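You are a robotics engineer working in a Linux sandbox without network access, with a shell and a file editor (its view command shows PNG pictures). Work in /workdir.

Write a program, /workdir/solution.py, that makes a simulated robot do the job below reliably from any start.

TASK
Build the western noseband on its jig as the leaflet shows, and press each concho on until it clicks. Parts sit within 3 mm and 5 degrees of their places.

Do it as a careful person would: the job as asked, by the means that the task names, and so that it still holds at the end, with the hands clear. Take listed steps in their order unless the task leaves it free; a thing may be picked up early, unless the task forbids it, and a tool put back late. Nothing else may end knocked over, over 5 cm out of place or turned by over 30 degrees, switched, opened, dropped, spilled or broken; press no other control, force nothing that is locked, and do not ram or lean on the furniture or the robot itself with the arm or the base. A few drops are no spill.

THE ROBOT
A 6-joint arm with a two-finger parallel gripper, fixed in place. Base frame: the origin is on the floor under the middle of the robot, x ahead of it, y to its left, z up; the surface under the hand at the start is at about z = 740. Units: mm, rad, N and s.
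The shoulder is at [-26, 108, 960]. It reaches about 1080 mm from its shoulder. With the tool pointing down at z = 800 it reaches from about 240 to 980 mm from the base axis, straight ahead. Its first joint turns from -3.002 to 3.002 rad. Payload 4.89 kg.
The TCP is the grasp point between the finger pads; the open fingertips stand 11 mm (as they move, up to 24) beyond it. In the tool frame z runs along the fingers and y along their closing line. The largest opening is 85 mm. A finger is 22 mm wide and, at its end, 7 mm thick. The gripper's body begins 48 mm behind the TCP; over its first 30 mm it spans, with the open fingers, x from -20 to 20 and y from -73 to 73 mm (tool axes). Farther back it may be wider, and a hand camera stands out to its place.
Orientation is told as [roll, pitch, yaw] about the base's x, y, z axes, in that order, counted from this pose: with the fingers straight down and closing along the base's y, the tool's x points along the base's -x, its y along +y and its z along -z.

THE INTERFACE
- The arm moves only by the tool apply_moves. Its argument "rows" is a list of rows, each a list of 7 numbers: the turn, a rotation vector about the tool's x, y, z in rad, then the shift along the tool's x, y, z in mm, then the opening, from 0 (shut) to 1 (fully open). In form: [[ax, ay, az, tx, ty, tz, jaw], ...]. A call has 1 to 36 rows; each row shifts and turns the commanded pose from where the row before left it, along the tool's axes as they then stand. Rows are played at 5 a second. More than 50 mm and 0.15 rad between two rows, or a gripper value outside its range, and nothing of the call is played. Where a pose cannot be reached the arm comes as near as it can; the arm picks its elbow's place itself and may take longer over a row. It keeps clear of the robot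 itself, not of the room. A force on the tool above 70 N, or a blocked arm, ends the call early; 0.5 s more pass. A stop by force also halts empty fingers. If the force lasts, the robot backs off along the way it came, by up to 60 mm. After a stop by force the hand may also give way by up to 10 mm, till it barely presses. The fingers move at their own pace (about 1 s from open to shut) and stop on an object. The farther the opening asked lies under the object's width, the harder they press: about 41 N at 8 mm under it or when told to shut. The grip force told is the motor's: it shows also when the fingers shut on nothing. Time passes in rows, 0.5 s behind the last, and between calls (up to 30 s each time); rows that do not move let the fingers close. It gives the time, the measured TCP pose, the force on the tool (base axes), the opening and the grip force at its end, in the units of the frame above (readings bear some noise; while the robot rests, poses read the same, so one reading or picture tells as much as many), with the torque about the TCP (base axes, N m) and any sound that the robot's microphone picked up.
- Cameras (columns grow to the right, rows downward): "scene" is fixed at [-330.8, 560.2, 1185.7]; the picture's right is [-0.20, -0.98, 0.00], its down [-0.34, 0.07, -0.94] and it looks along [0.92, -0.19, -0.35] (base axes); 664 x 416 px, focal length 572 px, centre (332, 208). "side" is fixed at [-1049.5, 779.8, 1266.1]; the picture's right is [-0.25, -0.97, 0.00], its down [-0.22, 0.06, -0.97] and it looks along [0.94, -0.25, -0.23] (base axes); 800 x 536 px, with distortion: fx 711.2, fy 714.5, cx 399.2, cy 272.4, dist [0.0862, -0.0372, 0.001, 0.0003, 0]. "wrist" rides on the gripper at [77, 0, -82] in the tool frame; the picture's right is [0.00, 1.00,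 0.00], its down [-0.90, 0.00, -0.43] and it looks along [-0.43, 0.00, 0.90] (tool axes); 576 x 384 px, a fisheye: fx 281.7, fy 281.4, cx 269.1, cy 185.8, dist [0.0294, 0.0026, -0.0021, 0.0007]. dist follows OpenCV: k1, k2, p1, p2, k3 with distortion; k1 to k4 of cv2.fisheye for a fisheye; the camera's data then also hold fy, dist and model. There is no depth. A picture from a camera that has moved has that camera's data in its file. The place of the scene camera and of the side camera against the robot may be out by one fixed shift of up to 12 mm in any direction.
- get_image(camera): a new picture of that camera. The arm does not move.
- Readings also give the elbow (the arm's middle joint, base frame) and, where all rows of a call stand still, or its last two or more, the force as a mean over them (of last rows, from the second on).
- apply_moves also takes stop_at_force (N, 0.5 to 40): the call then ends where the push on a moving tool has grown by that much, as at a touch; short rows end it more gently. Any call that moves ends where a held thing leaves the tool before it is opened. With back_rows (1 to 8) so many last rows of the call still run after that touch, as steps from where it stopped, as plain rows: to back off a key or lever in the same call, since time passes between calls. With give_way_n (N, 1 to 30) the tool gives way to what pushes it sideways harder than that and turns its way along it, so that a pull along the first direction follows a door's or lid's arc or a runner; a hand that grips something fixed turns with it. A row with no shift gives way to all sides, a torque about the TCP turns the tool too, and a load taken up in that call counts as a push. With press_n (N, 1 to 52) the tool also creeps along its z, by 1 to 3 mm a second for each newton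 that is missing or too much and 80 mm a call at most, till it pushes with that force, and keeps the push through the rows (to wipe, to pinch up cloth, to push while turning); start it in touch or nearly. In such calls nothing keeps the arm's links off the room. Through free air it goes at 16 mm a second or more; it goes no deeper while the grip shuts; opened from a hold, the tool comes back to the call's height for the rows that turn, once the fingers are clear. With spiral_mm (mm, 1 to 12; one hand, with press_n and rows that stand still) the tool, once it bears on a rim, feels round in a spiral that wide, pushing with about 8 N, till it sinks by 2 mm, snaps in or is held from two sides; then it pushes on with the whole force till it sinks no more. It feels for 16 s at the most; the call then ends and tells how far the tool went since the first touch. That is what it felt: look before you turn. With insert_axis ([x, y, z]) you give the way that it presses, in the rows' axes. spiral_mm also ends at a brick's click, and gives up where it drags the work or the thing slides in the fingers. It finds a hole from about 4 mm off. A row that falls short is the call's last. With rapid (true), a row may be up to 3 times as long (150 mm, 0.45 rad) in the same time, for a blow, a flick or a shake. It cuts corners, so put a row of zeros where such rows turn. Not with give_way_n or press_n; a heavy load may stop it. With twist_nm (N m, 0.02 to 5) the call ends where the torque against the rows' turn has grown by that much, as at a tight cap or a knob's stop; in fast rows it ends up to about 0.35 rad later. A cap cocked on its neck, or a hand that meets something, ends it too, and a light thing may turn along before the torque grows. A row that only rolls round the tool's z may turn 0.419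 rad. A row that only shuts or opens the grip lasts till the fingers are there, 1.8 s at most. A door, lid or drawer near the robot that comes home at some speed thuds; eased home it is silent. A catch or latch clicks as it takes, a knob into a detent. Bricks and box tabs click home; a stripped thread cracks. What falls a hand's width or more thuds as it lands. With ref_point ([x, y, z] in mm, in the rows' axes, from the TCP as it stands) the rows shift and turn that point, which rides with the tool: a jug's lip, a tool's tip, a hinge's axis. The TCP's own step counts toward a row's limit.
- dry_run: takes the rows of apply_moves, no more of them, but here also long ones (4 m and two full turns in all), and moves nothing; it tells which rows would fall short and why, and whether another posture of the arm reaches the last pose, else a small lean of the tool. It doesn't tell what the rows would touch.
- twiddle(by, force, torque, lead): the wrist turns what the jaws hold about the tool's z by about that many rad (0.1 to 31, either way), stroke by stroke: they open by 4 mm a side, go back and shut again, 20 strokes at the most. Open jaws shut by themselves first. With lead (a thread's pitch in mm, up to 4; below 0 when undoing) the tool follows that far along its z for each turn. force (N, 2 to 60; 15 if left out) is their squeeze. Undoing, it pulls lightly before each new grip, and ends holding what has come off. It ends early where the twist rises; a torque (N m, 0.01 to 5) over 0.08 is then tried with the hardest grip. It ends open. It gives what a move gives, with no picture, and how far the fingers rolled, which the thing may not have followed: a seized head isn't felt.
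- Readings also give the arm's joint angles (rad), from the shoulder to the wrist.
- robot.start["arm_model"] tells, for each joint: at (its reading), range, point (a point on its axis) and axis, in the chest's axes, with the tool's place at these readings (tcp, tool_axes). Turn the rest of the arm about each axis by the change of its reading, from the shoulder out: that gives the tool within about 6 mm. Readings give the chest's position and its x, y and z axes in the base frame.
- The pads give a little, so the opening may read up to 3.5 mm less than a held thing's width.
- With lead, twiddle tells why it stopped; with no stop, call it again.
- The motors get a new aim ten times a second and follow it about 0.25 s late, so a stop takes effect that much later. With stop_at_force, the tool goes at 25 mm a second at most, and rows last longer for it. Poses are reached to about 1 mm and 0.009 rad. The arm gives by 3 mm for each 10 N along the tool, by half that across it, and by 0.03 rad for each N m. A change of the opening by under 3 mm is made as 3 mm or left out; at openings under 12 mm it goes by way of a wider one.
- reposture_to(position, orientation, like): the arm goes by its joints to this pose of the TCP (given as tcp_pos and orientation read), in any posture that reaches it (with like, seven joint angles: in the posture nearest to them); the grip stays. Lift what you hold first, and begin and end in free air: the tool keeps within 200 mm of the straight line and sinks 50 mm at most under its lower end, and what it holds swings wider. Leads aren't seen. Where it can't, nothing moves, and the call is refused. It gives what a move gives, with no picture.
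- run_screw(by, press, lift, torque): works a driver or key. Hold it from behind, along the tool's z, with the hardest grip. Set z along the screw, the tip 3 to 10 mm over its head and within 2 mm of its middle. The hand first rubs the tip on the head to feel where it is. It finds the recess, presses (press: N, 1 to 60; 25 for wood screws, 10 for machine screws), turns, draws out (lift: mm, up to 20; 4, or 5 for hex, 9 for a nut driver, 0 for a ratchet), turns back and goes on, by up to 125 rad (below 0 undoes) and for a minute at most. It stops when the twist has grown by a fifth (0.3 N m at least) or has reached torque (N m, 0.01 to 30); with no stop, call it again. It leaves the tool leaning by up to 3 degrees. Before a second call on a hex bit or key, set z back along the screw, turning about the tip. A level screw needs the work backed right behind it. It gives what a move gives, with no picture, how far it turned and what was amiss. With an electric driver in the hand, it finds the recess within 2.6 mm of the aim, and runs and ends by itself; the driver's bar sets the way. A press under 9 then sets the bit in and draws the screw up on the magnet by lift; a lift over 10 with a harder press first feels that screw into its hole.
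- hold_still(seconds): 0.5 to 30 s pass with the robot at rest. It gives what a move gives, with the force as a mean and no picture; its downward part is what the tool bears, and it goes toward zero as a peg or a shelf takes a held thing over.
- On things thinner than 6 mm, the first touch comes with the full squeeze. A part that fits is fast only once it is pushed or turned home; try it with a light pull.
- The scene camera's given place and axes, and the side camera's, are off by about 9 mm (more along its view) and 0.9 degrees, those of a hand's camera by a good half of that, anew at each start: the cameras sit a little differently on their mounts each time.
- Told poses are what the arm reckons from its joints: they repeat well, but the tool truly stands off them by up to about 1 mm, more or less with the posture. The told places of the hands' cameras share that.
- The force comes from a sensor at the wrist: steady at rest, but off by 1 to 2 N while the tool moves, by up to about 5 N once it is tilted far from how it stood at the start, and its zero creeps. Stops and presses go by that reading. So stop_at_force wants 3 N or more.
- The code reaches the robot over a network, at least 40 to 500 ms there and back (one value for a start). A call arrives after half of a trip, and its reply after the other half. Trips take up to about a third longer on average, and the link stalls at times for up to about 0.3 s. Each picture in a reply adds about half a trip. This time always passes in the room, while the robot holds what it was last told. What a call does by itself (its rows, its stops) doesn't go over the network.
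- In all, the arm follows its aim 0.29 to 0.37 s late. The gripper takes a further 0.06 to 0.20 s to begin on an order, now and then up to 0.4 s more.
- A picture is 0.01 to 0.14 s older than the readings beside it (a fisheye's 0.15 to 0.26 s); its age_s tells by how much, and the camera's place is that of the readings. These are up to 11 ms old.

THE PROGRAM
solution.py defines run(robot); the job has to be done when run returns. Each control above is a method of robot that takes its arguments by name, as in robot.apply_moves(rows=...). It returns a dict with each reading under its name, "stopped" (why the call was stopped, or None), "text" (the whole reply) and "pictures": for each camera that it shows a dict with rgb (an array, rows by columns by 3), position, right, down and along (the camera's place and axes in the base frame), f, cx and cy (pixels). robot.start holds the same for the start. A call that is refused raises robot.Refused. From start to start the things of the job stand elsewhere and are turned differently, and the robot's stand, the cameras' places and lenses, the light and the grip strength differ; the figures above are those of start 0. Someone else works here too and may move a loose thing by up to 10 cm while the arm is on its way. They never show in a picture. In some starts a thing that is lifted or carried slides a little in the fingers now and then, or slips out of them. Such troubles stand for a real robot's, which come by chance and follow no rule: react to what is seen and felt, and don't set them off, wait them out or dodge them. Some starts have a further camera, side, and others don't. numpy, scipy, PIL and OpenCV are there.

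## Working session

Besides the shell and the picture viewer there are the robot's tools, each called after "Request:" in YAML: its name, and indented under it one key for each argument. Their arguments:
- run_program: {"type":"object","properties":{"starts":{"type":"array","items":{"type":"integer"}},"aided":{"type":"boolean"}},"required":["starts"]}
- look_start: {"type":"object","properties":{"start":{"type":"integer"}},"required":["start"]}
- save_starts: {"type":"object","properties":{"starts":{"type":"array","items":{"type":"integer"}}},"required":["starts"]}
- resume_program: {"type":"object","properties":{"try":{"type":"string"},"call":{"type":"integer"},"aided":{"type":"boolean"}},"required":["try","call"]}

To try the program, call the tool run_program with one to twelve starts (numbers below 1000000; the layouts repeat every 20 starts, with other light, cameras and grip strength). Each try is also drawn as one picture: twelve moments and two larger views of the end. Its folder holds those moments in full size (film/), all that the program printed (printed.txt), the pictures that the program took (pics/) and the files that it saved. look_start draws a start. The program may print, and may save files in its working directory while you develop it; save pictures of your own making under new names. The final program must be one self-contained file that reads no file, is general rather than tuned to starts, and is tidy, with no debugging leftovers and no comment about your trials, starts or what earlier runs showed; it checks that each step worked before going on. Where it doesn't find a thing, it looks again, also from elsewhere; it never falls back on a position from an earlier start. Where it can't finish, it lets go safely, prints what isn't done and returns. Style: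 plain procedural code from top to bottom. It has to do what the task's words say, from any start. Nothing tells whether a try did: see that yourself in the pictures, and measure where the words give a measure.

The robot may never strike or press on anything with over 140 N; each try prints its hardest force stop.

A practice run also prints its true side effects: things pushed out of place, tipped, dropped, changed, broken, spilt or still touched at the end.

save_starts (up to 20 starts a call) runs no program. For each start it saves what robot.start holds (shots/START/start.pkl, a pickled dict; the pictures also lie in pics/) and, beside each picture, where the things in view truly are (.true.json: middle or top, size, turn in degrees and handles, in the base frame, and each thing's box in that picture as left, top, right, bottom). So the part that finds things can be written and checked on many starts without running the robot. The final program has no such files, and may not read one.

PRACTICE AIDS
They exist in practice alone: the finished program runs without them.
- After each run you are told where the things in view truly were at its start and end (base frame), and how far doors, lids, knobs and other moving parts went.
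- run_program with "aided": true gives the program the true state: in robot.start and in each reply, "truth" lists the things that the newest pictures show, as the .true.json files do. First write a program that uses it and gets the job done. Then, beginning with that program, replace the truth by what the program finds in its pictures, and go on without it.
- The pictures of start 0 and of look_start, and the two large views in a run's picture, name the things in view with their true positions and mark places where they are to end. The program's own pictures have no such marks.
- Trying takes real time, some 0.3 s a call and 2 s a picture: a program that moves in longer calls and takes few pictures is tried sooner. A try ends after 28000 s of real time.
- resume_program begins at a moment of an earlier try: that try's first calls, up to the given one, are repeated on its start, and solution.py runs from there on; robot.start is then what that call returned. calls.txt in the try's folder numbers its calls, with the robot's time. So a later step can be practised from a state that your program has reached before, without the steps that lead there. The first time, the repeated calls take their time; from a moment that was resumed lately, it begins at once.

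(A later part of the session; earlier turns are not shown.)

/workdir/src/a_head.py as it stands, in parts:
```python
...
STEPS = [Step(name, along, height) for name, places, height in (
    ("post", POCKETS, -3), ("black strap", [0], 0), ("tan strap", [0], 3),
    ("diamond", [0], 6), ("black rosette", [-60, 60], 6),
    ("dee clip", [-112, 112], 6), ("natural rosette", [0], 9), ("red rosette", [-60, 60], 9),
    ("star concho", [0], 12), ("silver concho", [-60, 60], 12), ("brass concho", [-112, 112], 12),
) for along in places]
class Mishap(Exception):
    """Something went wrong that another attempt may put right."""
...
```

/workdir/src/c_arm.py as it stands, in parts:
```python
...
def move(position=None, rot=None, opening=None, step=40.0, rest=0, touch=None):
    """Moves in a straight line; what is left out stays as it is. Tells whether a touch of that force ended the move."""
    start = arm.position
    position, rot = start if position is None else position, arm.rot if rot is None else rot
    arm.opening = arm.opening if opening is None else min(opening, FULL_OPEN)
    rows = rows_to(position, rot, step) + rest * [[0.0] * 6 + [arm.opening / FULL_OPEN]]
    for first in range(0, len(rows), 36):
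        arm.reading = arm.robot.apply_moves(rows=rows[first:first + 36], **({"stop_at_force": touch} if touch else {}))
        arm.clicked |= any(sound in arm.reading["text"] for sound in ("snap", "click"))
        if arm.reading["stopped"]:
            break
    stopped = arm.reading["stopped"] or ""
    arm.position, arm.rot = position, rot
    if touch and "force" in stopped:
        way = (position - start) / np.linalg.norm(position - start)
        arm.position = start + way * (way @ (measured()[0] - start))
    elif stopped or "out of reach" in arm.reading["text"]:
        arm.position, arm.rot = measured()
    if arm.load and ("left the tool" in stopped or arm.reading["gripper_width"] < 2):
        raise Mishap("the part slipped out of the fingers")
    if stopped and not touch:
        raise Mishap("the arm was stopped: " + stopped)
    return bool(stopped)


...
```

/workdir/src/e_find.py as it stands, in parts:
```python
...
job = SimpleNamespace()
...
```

```bash
cd /workdir && cat src/f_handle.py src/g_job.py; cat build.sh devhead.py xfull.py
```

```text
# ---------------------------------------------------------------- picking and placing

def grip_yaw(step, pose, choice=0):
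    """The tool's yaw for picking a part that suits both the place where it lies and the place where it goes."""
    shape, here, yaw, seat = PARTS[step.name], heading(pose[0]), twist_of(pose[1]), seat_of(step)
    if shape.across is None:
        return nearest_yaw(yaw + shape.period / 2, shape.period, here + (0, -1.5, 0.8, -0.8)[choice % 4])
    turn = wrap(yaw_of(seat[1]) - yaw, shape.period)
    options = [yaw + (-1) ** choice * shape.across + side for side in (np.pi / 2, -np.pi / 2)]
    return min(options, key=lambda option: wrap(option - here) ** 2 + 2 * wrap(option + turn - heading(seat[0])) ** 2)


def within_reach(tips, rot):
    """The tool's axes, pitched no more than the arm needs to get its fingertips to a place."""
    if apart(tips, arm.pivot) < 870:
        return rot
    outward = flat(heading(tips))
    for pitch in np.sign(rot[:, 0] @ outward) * np.radians([0, 4, 8, 12, 16, 20, 25]):
        pitched = rot @ Rotation.from_euler("y", pitch).as_matrix()
        if reachable(tips + 4 * outward + 50 * UP, pitched):
            return pitched
    raise Trouble("a part lies out of reach")


def outline_in_hand(name, grip):
    """Points round a held part in the tool's frame, to keep it out of the search for other things."""
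    shape = PARTS[name]
    outline = cv2.convexHull(shape.outline.astype(np.float32))[:, 0]
    outline = outline[::max(1, len(outline) // 24)]
    outline = outline + 2 * np.sign(outline)
    return np.vstack([grip[0] + np.c_[outline, np.full(len(outline), z)] @ grip[1].T for z in (-1, shape.height + 1)])


def grasp(name, pose, tips, rot, margin, to_ground=False):
    """Shuts the fingers with their tips at a place and lifts. Returns the part's pose in the tool's frame."""
    width = PARTS[name].width
    place = tips - finger_reach(width) * rot[:, 2]
    above = place - 22 * rot[:, 2]
    travel(np.r_[above[:2], max(above[2], job.bench + 70)], rot, width + 2 * margin, rest=0)
    if move(above, step=20, touch=4):
        raise Mishap("something is in the way of the fingers")
    settle(above, 0.8, 1)
    touched = move(place - 2 * to_ground * UP, step=5, rest=1, touch=4)
    if touched and np.linalg.norm(measured()[0] - place) > 2.8:
        raise Mishap("something is in the way of the fingers")
    if not touched:
        settle(place, 0.6, 2)
    move(opening=0)
    note("gripped", name, brief(), place, touched)
    if not -3.5 < arm.reading["gripper_width"] - width < 2.5:
        move(opening=width + 2 * margin)
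        raise Mishap("the fingers missed the part")
    grip = relative(pose, measured())
    grip[0][1] -= (grip[0] + grip[1] @ [PARTS[name].grip_x, 0, 10 * (name == "post")])[1]
    arm.load = [outline_in_hand(name, grip)]
    move(arm.position + 14 * UP, step=7)
    return grip


def pick(step, pose, choice):
    shape = PARTS[step.name]
    depth = 8.0 if step.name == "post" else 1.5 if "concho" in step.name else -1.2
    tips = pose[0] + pose[1] @ [shape.grip_x, 0, depth]
    if step.name == "post":
        tips[2] = max(tips[2], job.bench + BOARD + 1.5)
    rot = within_reach(tips, swing(pose[1][:, 2]) @ pointing(grip_yaw(step, pose, choice)))
    return grasp(step.name, pose, tips, rot, 9 if step.name == "post" else 7)


def release(margin):
    arm.load = []
    move(opening=arm.reading["gripper_width"] + 2 * margin)


def stand_up(pose):
    """Takes a post that lies or leans and stands it on the jig's top. Returns where it should then stand."""
    position, axis = pose[0], pose[1][:, 2]
    ahead = flat(np.arctan2(axis[1], axis[0]))
    flange, tip = FLANGE @ pose[1].T, 20 * axis
    lowest = min(flange[:, 2].min(), tip[2] - 0.7)
    level = max(min(7 * axis[2], 16 * axis[2]) - 2.5, lowest)
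    edge = (flange[flange[:, 2] > level - 2] @ ahead).max(initial=-20) + 1.5
    tips = position + level * UP + max(edge + 11, 12 * axis @ ahead) * ahead
    grip = grasp("post", pose, tips, pointing(np.arctan2(-axis[1], -axis[0])), 5, to_ground=level == lowest)

    pitch = np.clip(lean_of(pose[1]) - 0.3, 0, np.radians(68))
    corner, rot = hover_at_corner(grip, pitch)
    foot = grip[0] + FLANGE @ grip[1].T
    foot = rot @ foot[(foot @ rot[2]).argmin()]
    place = corner - foot - 8 * rot[:, 1] @ np.array([[0, -1, 0], [1, 0, 0], [0, 0, 0]]).T * 0
    move(place + 30 * UP, rot, rest=1)
    look()
    move(place - 6 * UP, step=4, touch=3.5)
    note("stand", measured()[0] - place, arm.reading["force"])
    release(6)
    look()
    move(arm.position - 15 * rot[:, 2] + 25 * UP, step=15)
    move(np.r_[arm.position[:2], job.bench + 85], pointing(heading(corner) - 1.0))
    return corner + 8 * flat(heading(corner) - 1.8), np.eye(3)


def hover_at_corner(grip, pitch):
    for _ in range(3):
        yaw = heading(job.jig[0]) - 1.8
        corners = [compose(job.jig, (np.array([x, y, 0.0]), np.eye(3)))[0] for x in (-122, 122) for y in (-26, 26)]
        corner = max(corners, key=lambda point: point @ flat(yaw)) - 8 * flat(yaw)
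        travel(corner + 58 * UP, pointing(yaw))
        if jig_is_still(look()):
            return corner, pointing(yaw, pitch)
        find_jig_again()
    raise Trouble("the jig does not stay in its place")


def tool_for(seat, grip, period, wanted):
    """The tool's pose that puts a held part on a seat, with its yaw as near to the wanted one as the part allows."""
    rot = seat[1] @ grip[1].T
    yaw = twist_of(rot @ HAND_DOWN)
    rot = turn_z(nearest_yaw(yaw, period, wanted) - yaw) @ rot
    return seat[0] - rot @ grip[0], rot


def check_grip(name, pic, grip):
    """Measures how a part sits in the fingers now."""
    tool, turn = tool_pose(pic), 0.04 if PARTS[name].period else 0
    fits = [fit_pose([pic], edges_of(name), compose(tool, grip), spread, tool[1], past_load=False)
            for spread in ([1, 0.3, 0.7, 0.005, 0.02, turn], [4, 0.5, 2, 0.02, 0.15, 2 * turn])]
    pose, support = fits[int(fits[1][1][0] > fits[0][1][0] + 0.05)]
    new = relative(pose, tool)
    note("in hand", grip[0], new[0] - grip[0], np.degrees(Rotation.from_matrix(new[1] @ grip[1].T).as_rotvec()), fits[0][1], fits[1][1])
    return new


def hover_over(step, grip):
    """Carries a part to just above its seat and makes sure of the jig and of the grip. Returns the tool's pose for the seat."""
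    period = PARTS[step.name].period
    for _ in range(3):
        seat = seat_of(step)
        wanted = nearest_yaw(yaw_of(seat[1]), np.pi, heading(seat[0]))
        if step.name == "post" or "strap" in step.name:
            wanted = heading(seat[0]) if step.name == "post" else attitude(arm.position, arm.rot)[2]
        goal, rot = tool_for(seat, grip, period, wanted)
        over = goal + (27 - step.height) * UP
        move(np.r_[arm.position[:2], max(over[2], arm.position[2])], step=15)
        if "strap" in step.name:
            move(over - 60 * flat(heading(over)), step=25)
            move(rot=rot)
        move(over, rot, step=25, rest=2)
        pic = look()
        if jig_is_still(pic):
            return tool_for(seat, check_grip(step.name, pic, grip), period, twist_of(rot @ HAND_DOWN))
        find_jig_again()
    raise Trouble("the jig does not stay in its place")


def lower_onto(step, goal, rot):
    """Lowers a held part into its pocket or over its post, feeling round if it catches. Tells whether it got there."""
    entry, enough = (5, 1.4) if step.name == "post" else (19.5 - step.height, 3.6)
    for along, across in ((0, 0), (0, 0), (1.5, 0), (-1.5, 0), (0, 1.3), (0, -1.3), (3, 0), (-3, 0)):
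        aim = goal + rot @ [along, across, 0]
        move(aim + entry * UP, rot, step=10, rest=1)
        settle(aim + entry * UP)
        for force in (7, 9):
            move(aim - 5 * UP, step=4, touch=force)
            note("down", (measured()[0] - goal) @ rot, arm.reading["force"])
            if measured()[0][2] - goal[2] < enough:
                return True
    move(goal + (entry + 6) * UP, step=10)
    return False


def press_home(seat):
    """Presses a concho with the shut fingers."""
    over = seat[0] + (PARTS["star concho"].height + finger_reach(0) + 10) * UP
    travel(over + 10 * UP, opening=0)
    move(over, rest=1)
    for force in (20, 35):
        if not arm.clicked:
            move(over - 26 * UP, step=4, touch=force)


def place(step, grip):
    goal, rot = hover_over(step, grip)
    arm.clicked = False
    if not lower_onto(step, goal, rot):
        return False
    if "concho" in step.name:
        for force in (15, 21):
            if not arm.clicked:
                move(goal - 10 * UP, step=3, touch=force)
                note("press", force, measured()[0] - goal, arm.clicked)
    release(7)
    return True


def put_back(pose, grip):
    """Sets a held part down where it was taken from."""
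    rot = pose[1] @ grip[1].T
    place = pose[0] - rot @ grip[0]
    move(np.r_[place[:2], arm.position[2]], rot, step=25)
    move(place - 4 * UP, step=5, touch=4)
    release(7)


def is_seated(step, pose):
    shift, turn = relative(pose, seat_of(step))
    twist = wrap(twist_of(turn), PARTS[step.name].period) if PARTS[step.name].period else 0
    note("seated?", shift, np.degrees(twist), np.degrees(lean_of(turn)))
    return np.hypot(*shift[:2]) < 1.8 and abs(shift[2]) < 1.9 and max(abs(twist), lean_of(turn)) < np.radians(4)


# ---------------------------------------------------------------- the job

def fit_part(step):
    """Carries out one step of the leaflet."""
    pose, near = None, None
    for attempt in range(8):
        try:
            pose = pose or find(step, near)
            near = pose[0]
            if step.name == "post" and lean_of(pose[1]) > np.radians(25):
                expected = stand_up(pose)
            else:
                grip = pick(step, pose, job.blocked)
                if place(step, grip):
                    expected = seat_of(step)
                else:
                    put_back(pose, grip)
                    expected = pose
            near = expected[0]
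            pose = examine(step.name, expected, heading(near) + 0.6 * np.sign(wrap(attitude(arm.position, arm.rot)[2] - heading(near))) * -1)
            if "concho" in step.name and pose and apart(pose[0], seat_of(step)[0]) < 2.5:
                is_seated(step, pose)
                if not arm.clicked:
                    press_home(seat_of(step))
                if arm.clicked:
                    return
            elif pose and is_seated(step, pose):
                return
        except Mishap as mishap:
            print(f"{step.name}: {mishap}")
            note("MISHAP", mishap)
            job.blocked += 1
            near, pose, arm.load = arm.position if arm.load else near, None, []
            move(arm.position + 10 * UP, step=10)
    raise Trouble(f"the {step.name} could not be fitted")


def run(robot):
    wake(robot)
    job.bench, job.done = BENCH_Z, []
    try:
        survey()
        for step in STEPS:
            note("----", step); mark()
            job.blocked = 0
            fit_part(step)
            job.done.append(step)
        print("The noseband is complete.")
    except (Trouble, Mishap, robot.Refused) as trouble:
        print(f"Stopped: {trouble}. Not done:", ", ".join(step.name for step in STEPS if step not in job.done))
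    travel(np.r_[arm.position[:2], job.bench + 200])
#!/bin/bash
# usage: build.sh [experiment file]
cd /workdir
cat src/*.py devhead.py $1 > solution.py && python3 -m py_compile solution.py && echo built

# ======== dev only
import pickle, time
np.set_printoptions(linewidth=250, suppress=True, precision=2)
_log = open("notes.txt", "w"); _pics = []; _calls = [0]
def note(*a):
    s = " ".join(f"{x:.2f}" if isinstance(x, (float, np.floating)) else str(x) for x in a)
    _log.write(f"[{_calls[0]}] {s}\n"); _log.flush()
_STD = ('t','tcp_pos','orientation','force','wrist_torque','gripper_width','grasp_force','joint angles','elbow','chest position','chest axes',"joints allow a turn about the tool's z of",'mean force')
def brief(r=None):
    r = r or arm.reading
    return f"{np.array(r['tcp_pos']) + arm.bias} o{r['orientation']} F{r['force']} w{r['gripper_width']}/{r['grasp_force']}"
class Spy:
    def __init__(self, robot): self._r = robot; self.start = robot.start; self.Refused = robot.Refused
    def __getattr__(self, name):
        def f(**kw):
            r = getattr(self._r, name)(**kw); _calls[0] += 1
            if name == "get_image":
                c = dict(r["pictures"][kw["camera"]]); c["rgb"] = cv2.imencode(".png", c["rgb"])[1]
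                _pics.append((_calls[0], c, {k: v for k, v in arm.reading.items() if k != "pictures"}))
            elif name != "dry_run":
                ex = [l for l in r["text"].split("\n") if l.split(":")[0] not in _STD]
                if ex: note("   !", brief(r), [e[:170] for e in ex])
            return r
        return f
def dump():
    pickle.dump((_pics, vars(eye)), open("log.pkl", "wb"))
    pickle.dump(_states, open("states.pkl", "wb"))
_states = {}
def mark():
    _states[_calls[0]] = pickle.dumps((vars(eye), {k: v for k, v in vars(job).items() if k != "pics"}, {k: v for k, v in vars(arm).items() if k not in ("robot", "reading")}))
def restore(robot, run, call):
    wake(robot); _calls[0] = call
    e, j, a = pickle.loads(pickle.load(open(f"/workdir/runs/{run}/states.pkl", "rb"))[call])
    vars(eye).update(e); vars(job).update(j); vars(arm).update(a)

_run = run
def run(robot):
    try:
        _run(Spy(robot))
        look_at(job.jig[0], nearest_yaw(yaw_of(job.jig[1]) + np.pi / 2, np.pi, heading(job.jig[0])), 110, 85)
    finally: dump()
```

```bash
cd /workdir && python3 - <<'E'
import re
p='src/f_handle.py'
s=open(p).read()
s=s.replace("place = corner - foot - 8 * rot[:, 1] @ np.array([[0, -1, 0], [1, 0, 0], [0, 0, 0]]).T * 0","place = corner - foot")
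open(p,'w').write(s)
E
./build.sh xfull.py; ls runs | tail -5
```

```text
built
011_start30
011_start31
011_start32
011_start33
011_start35
```

Request:
run_program:
  starts: [0]

```text
start 0: the program ran to its end; ended at 93 s after 47 calls; force stops 0; side effects: none; picture: runs/012_start0/film.png
truly, at the start (base frame, mm): noseband jig middle [621.0, 322.0, 750.0], turned 21.0 degrees; rivet post middle [294.0, 460.0, 750.0], turned -148.0 degrees; rivet post middle [443.0, 462.0, 759.0], turned 118.0 degrees; rivet post middle [284.0, 610.0, 759.0], turned 47.0 degrees; rivet post middle [375.0, 397.0, 759.0], turned 37.0 degrees; rivet post middle [426.0, 426.0, 759.0], turned -33.0 degrees; black backing strap middle [483.0, 660.0, 760.0], turned -45.0 degrees; tan stitched strap middle [908.0, 212.0, 760.0], turned -42.0 degrees; turquoise diamond middle [850.0, 148.0, 759.0], turned -42.0 degrees; black rosette middle [357.0, 664.0, 759.0], turned -45.0 degrees; black rosette middle [778.0, 214.0, 759.0], turned -42.0 degrees; red rosette middle [422.0, 599.0, 759.0], turned -45.0 degrees; red rosette middle [923.0, 83.0, 759.0], turned -42.0 degrees; natural rosette middle [487.0, 534.0, 759.0], turned -45.0 degrees; dee clip middle [330.0, 580.0, 761.0], turned -45.0 degrees; dee clip middle [408.0, 503.0, 761.0], turned -45.0 degrees
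truly, at the end (base frame, mm): noseband jig middle [621.0, 322.0, 750.0], turned 21.0 degrees; rivet post middle [294.0, 460.0, 750.0], turned -148.0 degrees; rivet post middle [443.0, 462.0, 759.0], turned 118.0 degrees; rivet post middle [283.0, 610.0, 759.0], turned 46.0 degrees; rivet post middle [375.0, 397.0, 759.0], turned 37.0 degrees; rivet post middle [426.0, 426.0, 759.0], turned -33.0 degrees; black backing strap middle [483.0, 660.0, 760.0], turned -45.0 degrees; tan stitched strap middle [908.0, 212.0, 760.0], turned -42.0 degrees; turquoise diamond middle [850.0, 148.0, 759.0], turned -42.0 degrees; black rosette middle [357.0, 664.0, 759.0], turned -45.0 degrees; black rosette middle [778.0, 214.0, 759.0], turned -42.0 degrees; red rosette middle [422.0, 599.0, 759.0], turned -45.0 degrees; red rosette middle [923.0, 83.0, 759.0], turned -42.0 degrees; natural rosette middle [487.0, 534.0, 759.0], turned -45.0 degrees; dee clip middle [330.0, 580.0, 761.0], turned -45.0 degrees; dee clip middle [408.0, 503.0, 761.0], turned -45.0 degrees
post: the part slipped out of the fingers
Stopped: the arm was stopped: stopped in row 1: the held thing left the tool; the commanded pose is now the measured one. Not done: post, post, post, post, post, black strap, tan strap, diamond, black rosette, black rosette, dee clip, dee clip, natural rosette, red rosette, red rosette, star concho, silver concho, silver concho, brass concho, brass concho
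```

```bash
cd /workdir && cut -c1-260 runs/012_start0/notes.txt; tail -15 runs/012_start0/calls.txt | cut -c1-250
```

```text
[30] calibration 0.20 [ 4.28 -4.3   0.  ] [0.87 0.82 0.89 0.9  0.85 0.92 0.86]
[32] front 3.93
[32] ---- Step(name='post', along=-112, height=-3)
[32] candidates post [(0.93, 789, 10), (0.91, 732, 145), (0.84, 296, 456), (0.82, 373, 396), (0.8, 284, 609), (0.72, 426, 425), (0.68, 442, 461)]
[36] examine post (array([283.42, 609.32, 748.86]), np.float64(0.0), np.float64(0.0)) 0.66 1.00
[41] gripped post [283.4  609.79 780.7 ] o[0.005, 0.003, 1.216] F[0.3, -0.3, 0.1] w4.8/38.0 [283.42 609.32 780.75] False
[42] MISHAP the part slipped out of the fingers
[43]    ! [283.4  609.49 796.7 ] o[0.005, 0.003, 1.216] F[0.2, -0.3, -0.2] w0.0/30.5 ['stopped in row 1: the held thing left the tool; the commanded pose is now the measured one']
33 68.1 s apply_moves
34 68.4 s get_image
35 72.1 s apply_moves
36 72.3 s get_image
37 76.3 s apply_moves
38 77.5 s apply_moves
39 78.8 s apply_moves
40 81.0 s apply_moves
41 82.8 s apply_moves
42 84.2 s apply_moves
43 85.0 s apply_moves
44 86.2 s apply_moves
45 88.3 s apply_moves
46 92.0 s apply_moves
47 92.3 s get_image
```

View /workdir/runs/012_start0/film.png

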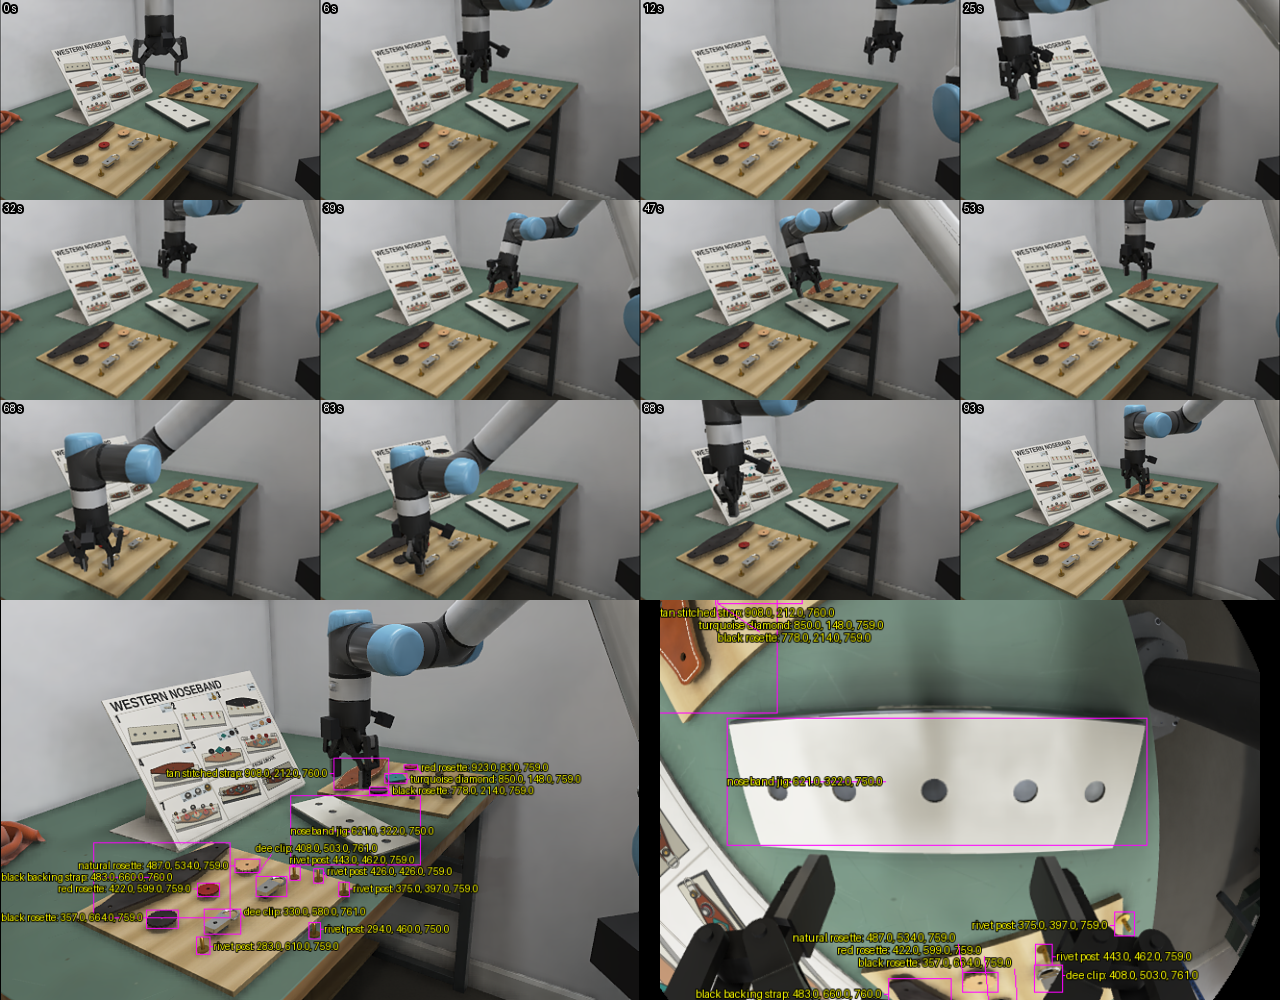

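```bash
cd /workdir && cat x4.py | head -120; ls runs/010_start0; grep -n "grip" runs/010_start0/notes.txt | head -12 | cut -c1-200
```

```text
def run(robot):
    try: exp(Spy(robot))
    finally: dump()
def exp(robot):
    wake(robot); job.bench=BENCH_Z
    T={tuple(t['centre']):t for t in (robot.start['truth']['things'] if isinstance(robot.start['truth'],dict) else robot.start['truth']) if t['name']=='rivet post'}
    pics=sweep(); balance_white(pics); survey(pics)
    rough=spot("jig",job.survey)[0][1]
    job.jig=calibrate(rough) or calibrate(rough)
    if job.jig is None: note('no calibration'); return
    job.bench=job.jig[0][2]-JIG_HEIGHT
    position,rot=job.jig; mark()
    rot = rot if rot[:, 1] @ flat(heading(position)) > 0 else rot @ turn_z(np.pi)
    look_at(position - 70 * rot[:, 1], yaw_of(rot) + np.pi / 2, 85); note('front')
    for c,t in T.items():
        for a in (-1,0,1): look_at(np.array(c),heading(np.array(c))+a,72,70)
        note('post',list(c),t['tilt'],t['yaw'])
calls.txt
film
film.png
log.pkl
notes.txt
pics
printed.txt
solution.py
states.pkl
3:[121] gripped post [293.5  459.08 774.89] o[0.0, 0.0, 1.094] F[0.0, -0.3, 0.3] w4.8/37.9 [293.64 459.11 774.64] 0.00
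12:[145] gripped black strap [482.25 658.31 772.87] o[-0.002, 0.0, -0.794] F[0.4, -0.3, 0.8] w73.9/39.5 [482.36 658.78 772.46] 0.00
21:[170] gripped tan strap [907.23 211.19 774.28] o[-0.002, 0.0, -0.736] F[0.3, -0.4, 0.4] w70.7/40.2 [907.33 211.25 774.3 ] 0.00
31:[196] gripped diamond [849.77 148.33 779.31] o[0.002, 0.0, -0.047] F[0.4, -0.5, 0.2] w44.5/39.4 [849.6  147.51 778.83] 0.00
39:[220] gripped black rosette [777.61 212.92 777.48] o[-0.004, -0.002, 0.14] F[-0.1, -0.7, 0.3] w41.3/39.7 [777.44 213.3  777.71] 0.00
47:[243] gripped black rosette [356.74 663.06 777.68] o[-0.003, -0.002, 1.134] F[-0.3, -0.6, 0.0] w41.3/39.8 [356.87 663.1  777.72] 0.00
55:[261] gripped dee clip [398.81 511.35 781.77] o[-0.002, -0.002, -0.787] F[0.1, -0.5, 0.7] w21.6/40.8 [398.86 511.05 781.11] 0.00
63:[283] gripped dee clip [321.04 588.35 781.07] o[-0.004, 0.001, 2.348] F[-0.3, -0.4, 0.4] w22.1/40.7 [320.84 588.87 781.06] 0.00
71:[306] gripped natural rosette [486.89 532.72 778.26] o[-0.007, 0.002, 0.792] F[0.2, -0.6, 0.4] w40.0/40.3 [486.87 532.88 778.23] 0.00
79:[327] gripped red rosette [421.86 597.78 779.22] o[-0.004, 0.002, 1.14] F[0.1, -0.3, 0.7] w33.6/41.4 [421.76 597.87 778.86] 0.00
87:[347] gripped red rosette [922.52  82.01 779.13] o[0.004, 0.0, 0.142] F[0.3, -0.4, 0.9] w33.3/40.9 [922.84  81.92 778.92] 0.00
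95:[370] gripped star concho [722.68  73.66 781.12] o[0.0, -0.002, -0.101] F[-0.1, -0.4, 0.8] w31.7/40.8 [722.85  73.72 781.15] 0.00
```

```bash
cd /workdir && python3 - <<'E'
p='src/c_arm.py'
s=open(p).read()
s=s.replace('''        raise Mishap("the part slipped out of the fingers")
    if stopped and not touch:''','''        raise Mishap("the part slipped out of the fingers")
    if "left the tool" in stopped:
        return move(position, rot, opening, step, rest, touch)
    if stopped and not touch:''')
open(p,'w').write(s)
E
./build.sh xfull.py
```

```text
built
```

Request:
run_program:
  starts: [0]

```text
start 0: the program crashed; ended at 104 s after 53 calls; force stops 0; side effects: none; picture: runs/013_start0/film.png
truly, at the start (base frame, mm): noseband jig middle [621.0, 322.0, 750.0], turned 21.0 degrees; rivet post middle [294.0, 460.0, 750.0], turned -148.0 degrees; rivet post middle [443.0, 462.0, 759.0], turned 118.0 degrees; rivet post middle [284.0, 610.0, 759.0], turned 47.0 degrees; rivet post middle [375.0, 397.0, 759.0], turned 37.0 degrees; rivet post middle [426.0, 426.0, 759.0], turned -33.0 degrees; black backing strap middle [483.0, 660.0, 760.0], turned -45.0 degrees; tan stitched strap middle [908.0, 212.0, 760.0], turned -42.0 degrees; turquoise diamond middle [850.0, 148.0, 759.0], turned -42.0 degrees; black rosette middle [357.0, 664.0, 759.0], turned -45.0 degrees; black rosette middle [778.0, 214.0, 759.0], turned -42.0 degrees; red rosette middle [422.0, 599.0, 759.0], turned -45.0 degrees; red rosette middle [923.0, 83.0, 759.0], turned -42.0 degrees; natural rosette middle [487.0, 534.0, 759.0], turned -45.0 degrees; dee clip middle [330.0, 580.0, 761.0], turned -45.0 degrees; dee clip middle [408.0, 503.0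, 761.0], turned -45.0 degrees
truly, at the end (base frame, mm): noseband jig middle [621.0, 322.0, 750.0], turned 21.0 degrees; rivet post middle [294.0, 460.0, 750.0], turned -148.0 degrees; rivet post middle [443.0, 462.0, 759.0], turned 118.0 degrees; rivet post middle [516.0, 283.0, 767.0], turned 9.0 degrees; rivet post middle [375.0, 397.0, 759.0], turned 37.0 degrees; rivet post middle [426.0, 426.0, 759.0], turned -33.0 degrees; black backing strap middle [483.0, 660.0, 760.0], turned -45.0 degrees; tan stitched strap middle [908.0, 212.0, 760.0], turned -42.0 degrees; turquoise diamond middle [850.0, 148.0, 759.0], turned -42.0 degrees; black rosette middle [357.0, 664.0, 759.0], turned -45.0 degrees; black rosette middle [778.0, 214.0, 759.0], turned -42.0 degrees; red rosette middle [422.0, 599.0, 759.0], turned -45.0 degrees; red rosette middle [923.0, 83.0, 759.0], turned -42.0 degrees; natural rosette middle [487.0, 534.0, 759.0], turned -45.0 degrees; dee clip middle [330.0, 580.0, 761.0], turned -45.0 degrees; dee clip middle [408.0, 503.0, 761.0], turned -45.0 degrees
Traceback (most recent call last):
  File "solution.py", line 1096, in run
    _run(Spy(robot))
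    ~~~~^^^^^^^^^^^^
  File "solution.py", line 1049, in run
    note("----", step); mark()
                        ~~~~^^
  File "solution.py", line 1087, in mark
    _states[_calls[0]] = pickle.dumps((vars(eye), {k: v for k, v in vars(job).items() if k != "pics"}, {k: v for k, v in vars(arm).items() if k not in ("robot", "reading")}))
                         ~~~~~~~~~~~~^^^^^^^^^^^^^^^^^^^^^^^^^^^^^^^^^^^^^^^^^^^^^^^^^^^^^^^^^^^^^^^^^^^^^^^^^^^^^^^^^^^^^^^^^^^^^^^^^^^^^^^^^^^^^^^^^^^^^^^^^^^^^^^^^^^^^^^^^
_pickle.PicklingError: Can't pickle <class '<run_path>.Step'>: import of module '<run_path>' failed
```

```bash
cd /workdir && python3 - <<'E'
p='devhead.py'
s=open(p).read()
s=s.replace('''{k: v for k, v in vars(job).items() if k != "pics"}''','''{k: (len(v) if k == "done" else v) for k, v in vars(job).items() if k != "pics"}''')
s=s.replace('''vars(arm).update(a)''','''vars(arm).update(a); job.done = STEPS[:job.done]''')
open(p,'w').write(s)
E
./build.sh xfull.py; cut -c1-260 runs/013_start0/notes.txt
```

```text
built
[30] calibration 0.19 [ 4.24 -4.08 -0.29] [0.87 0.85 0.9  0.91 0.85 0.91 0.85]
[32] front 4.65
[32] ---- Step(name='post', along=-112, height=-3)
[32] candidates post [(0.96, 790, 10), (0.91, 732, 145), (0.81, 373, 396), (0.8, 296, 456), (0.8, 284, 609), (0.72, 425, 425), (0.67, 442, 461), (0.28, 810, 1)]
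[36] examine post (array([283.34, 609.34, 749.54]), np.float64(0.0), np.float64(0.0)) 0.67 1.00
[41] gripped post [283.24 609.33 782.14] o[0.004, 0.003, 1.216] F[0.0, -0.2, 0.7] w4.8/38.1 [283.34 609.34 781.43] False
[45] jig [0.42 0.1  0.  ] -0.01 [0.93]
[45] in hand [-0.15 -0.04 32.6 ] [ 0.77  0.06 -0.01] [ 0.1   3.55 -0.  ] [0.27] [0.37]
[47]    ! [514.14 281.34 789.98] o[0.007, -0.056, 0.555] F[0.6, 0.0, 1.1] w4.8/37.6 ["stopped in row 3: the force on the tool changed by as much as was asked; the commanded pose now lies on the row's line, as far along as the tool got"]
[47] down [ 0.37  0.31 -0.33] [0.6, 0.0, 1.1]
[53] examine post (array([515.56, 282.24, 758.44]), np.float64(0.0), np.float64(0.0)) 0.60 0.97
[53] seated? [-0.03  0.11  1.34] 0.00 0.00
[53] ---- Step(name='post', along=-60, height=-3)
```

Request:
run_program:
  starts: [0]

```text
start 0: the program ran to its end; ended at 1279 s after 668 calls; force stops 0; side effects: none; picture: runs/014_start0/film.png
truly, at the start (base frame, mm): noseband jig middle [621.0, 322.0, 750.0], turned 21.0 degrees; rivet post middle [294.0, 460.0, 750.0], turned -148.0 degrees; rivet post middle [443.0, 462.0, 759.0], turned 118.0 degrees; rivet post middle [284.0, 610.0, 759.0], turned 47.0 degrees; rivet post middle [375.0, 397.0, 759.0], turned 37.0 degrees; rivet post middle [426.0, 426.0, 759.0], turned -33.0 degrees; black backing strap middle [483.0, 660.0, 760.0], turned -45.0 degrees; tan stitched strap middle [908.0, 212.0, 760.0], turned -42.0 degrees; turquoise diamond middle [850.0, 148.0, 759.0], turned -42.0 degrees; black rosette middle [357.0, 664.0, 759.0], turned -45.0 degrees; black rosette middle [778.0, 214.0, 759.0], turned -42.0 degrees; red rosette middle [422.0, 599.0, 759.0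], turned -45.0 degrees; red rosette middle [923.0, 83.0, 759.0], turned -42.0 degrees; natural rosette middle [487.0, 534.0, 759.0], turned -45.0 degrees; dee clip middle [330.0, 580.0, 761.0], turned -45.0 degrees; dee clip middle [408.0, 503.0, 761.0], turned -45.0 degrees
truly, at the end (base frame, mm): noseband jig middle [621.0, 322.0, 750.0], turned 21.0 degrees; rivet post middle [565.0, 301.0, 767.0], turned -179.0 degrees; rivet post middle [677.0, 343.0, 767.0], turned 97.0 degrees; rivet post middle [516.0, 284.0, 767.0], turned 9.0 degrees; rivet post middle [621.0, 323.0, 767.0], turned 15.0 degrees; rivet post middle [726.0, 362.0, 767.0], turned -55.0 degrees; black backing strap middle [621.0, 322.0, 762.0], turned 20.0 degrees; tan stitched strap middle [621.0, 323.0, 765.0], turned 20.0 degrees; turquoise diamond middle [621.0, 323.0, 768.0], turned 20.0 degrees; black rosette middle [677.0, 343.0, 768.0], turned -98.0 degrees; black rosette middle [564.0, 301.0, 768.0], turned -38.0 degrees; red rosette middle [565.0, 300.0, 771.0], turned -78.0 degrees; red rosette middle [677.0, 344.0, 771.0], turned -38.0 degrees; natural rosette middle [621.0, 322.0, 771.0], turned -59.0 degrees; dee clip middle [740.0, 367.0, 770.0], turned 21.0 degrees; dee clip middle [502.0, 278.0, 770.0], turned -161.0 degrees
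black strap: the part slipped out of the fingers
brass concho: the part slipped out of the fingers
Stopped: no brass concho was found. Not done: brass concho, brass concho
```

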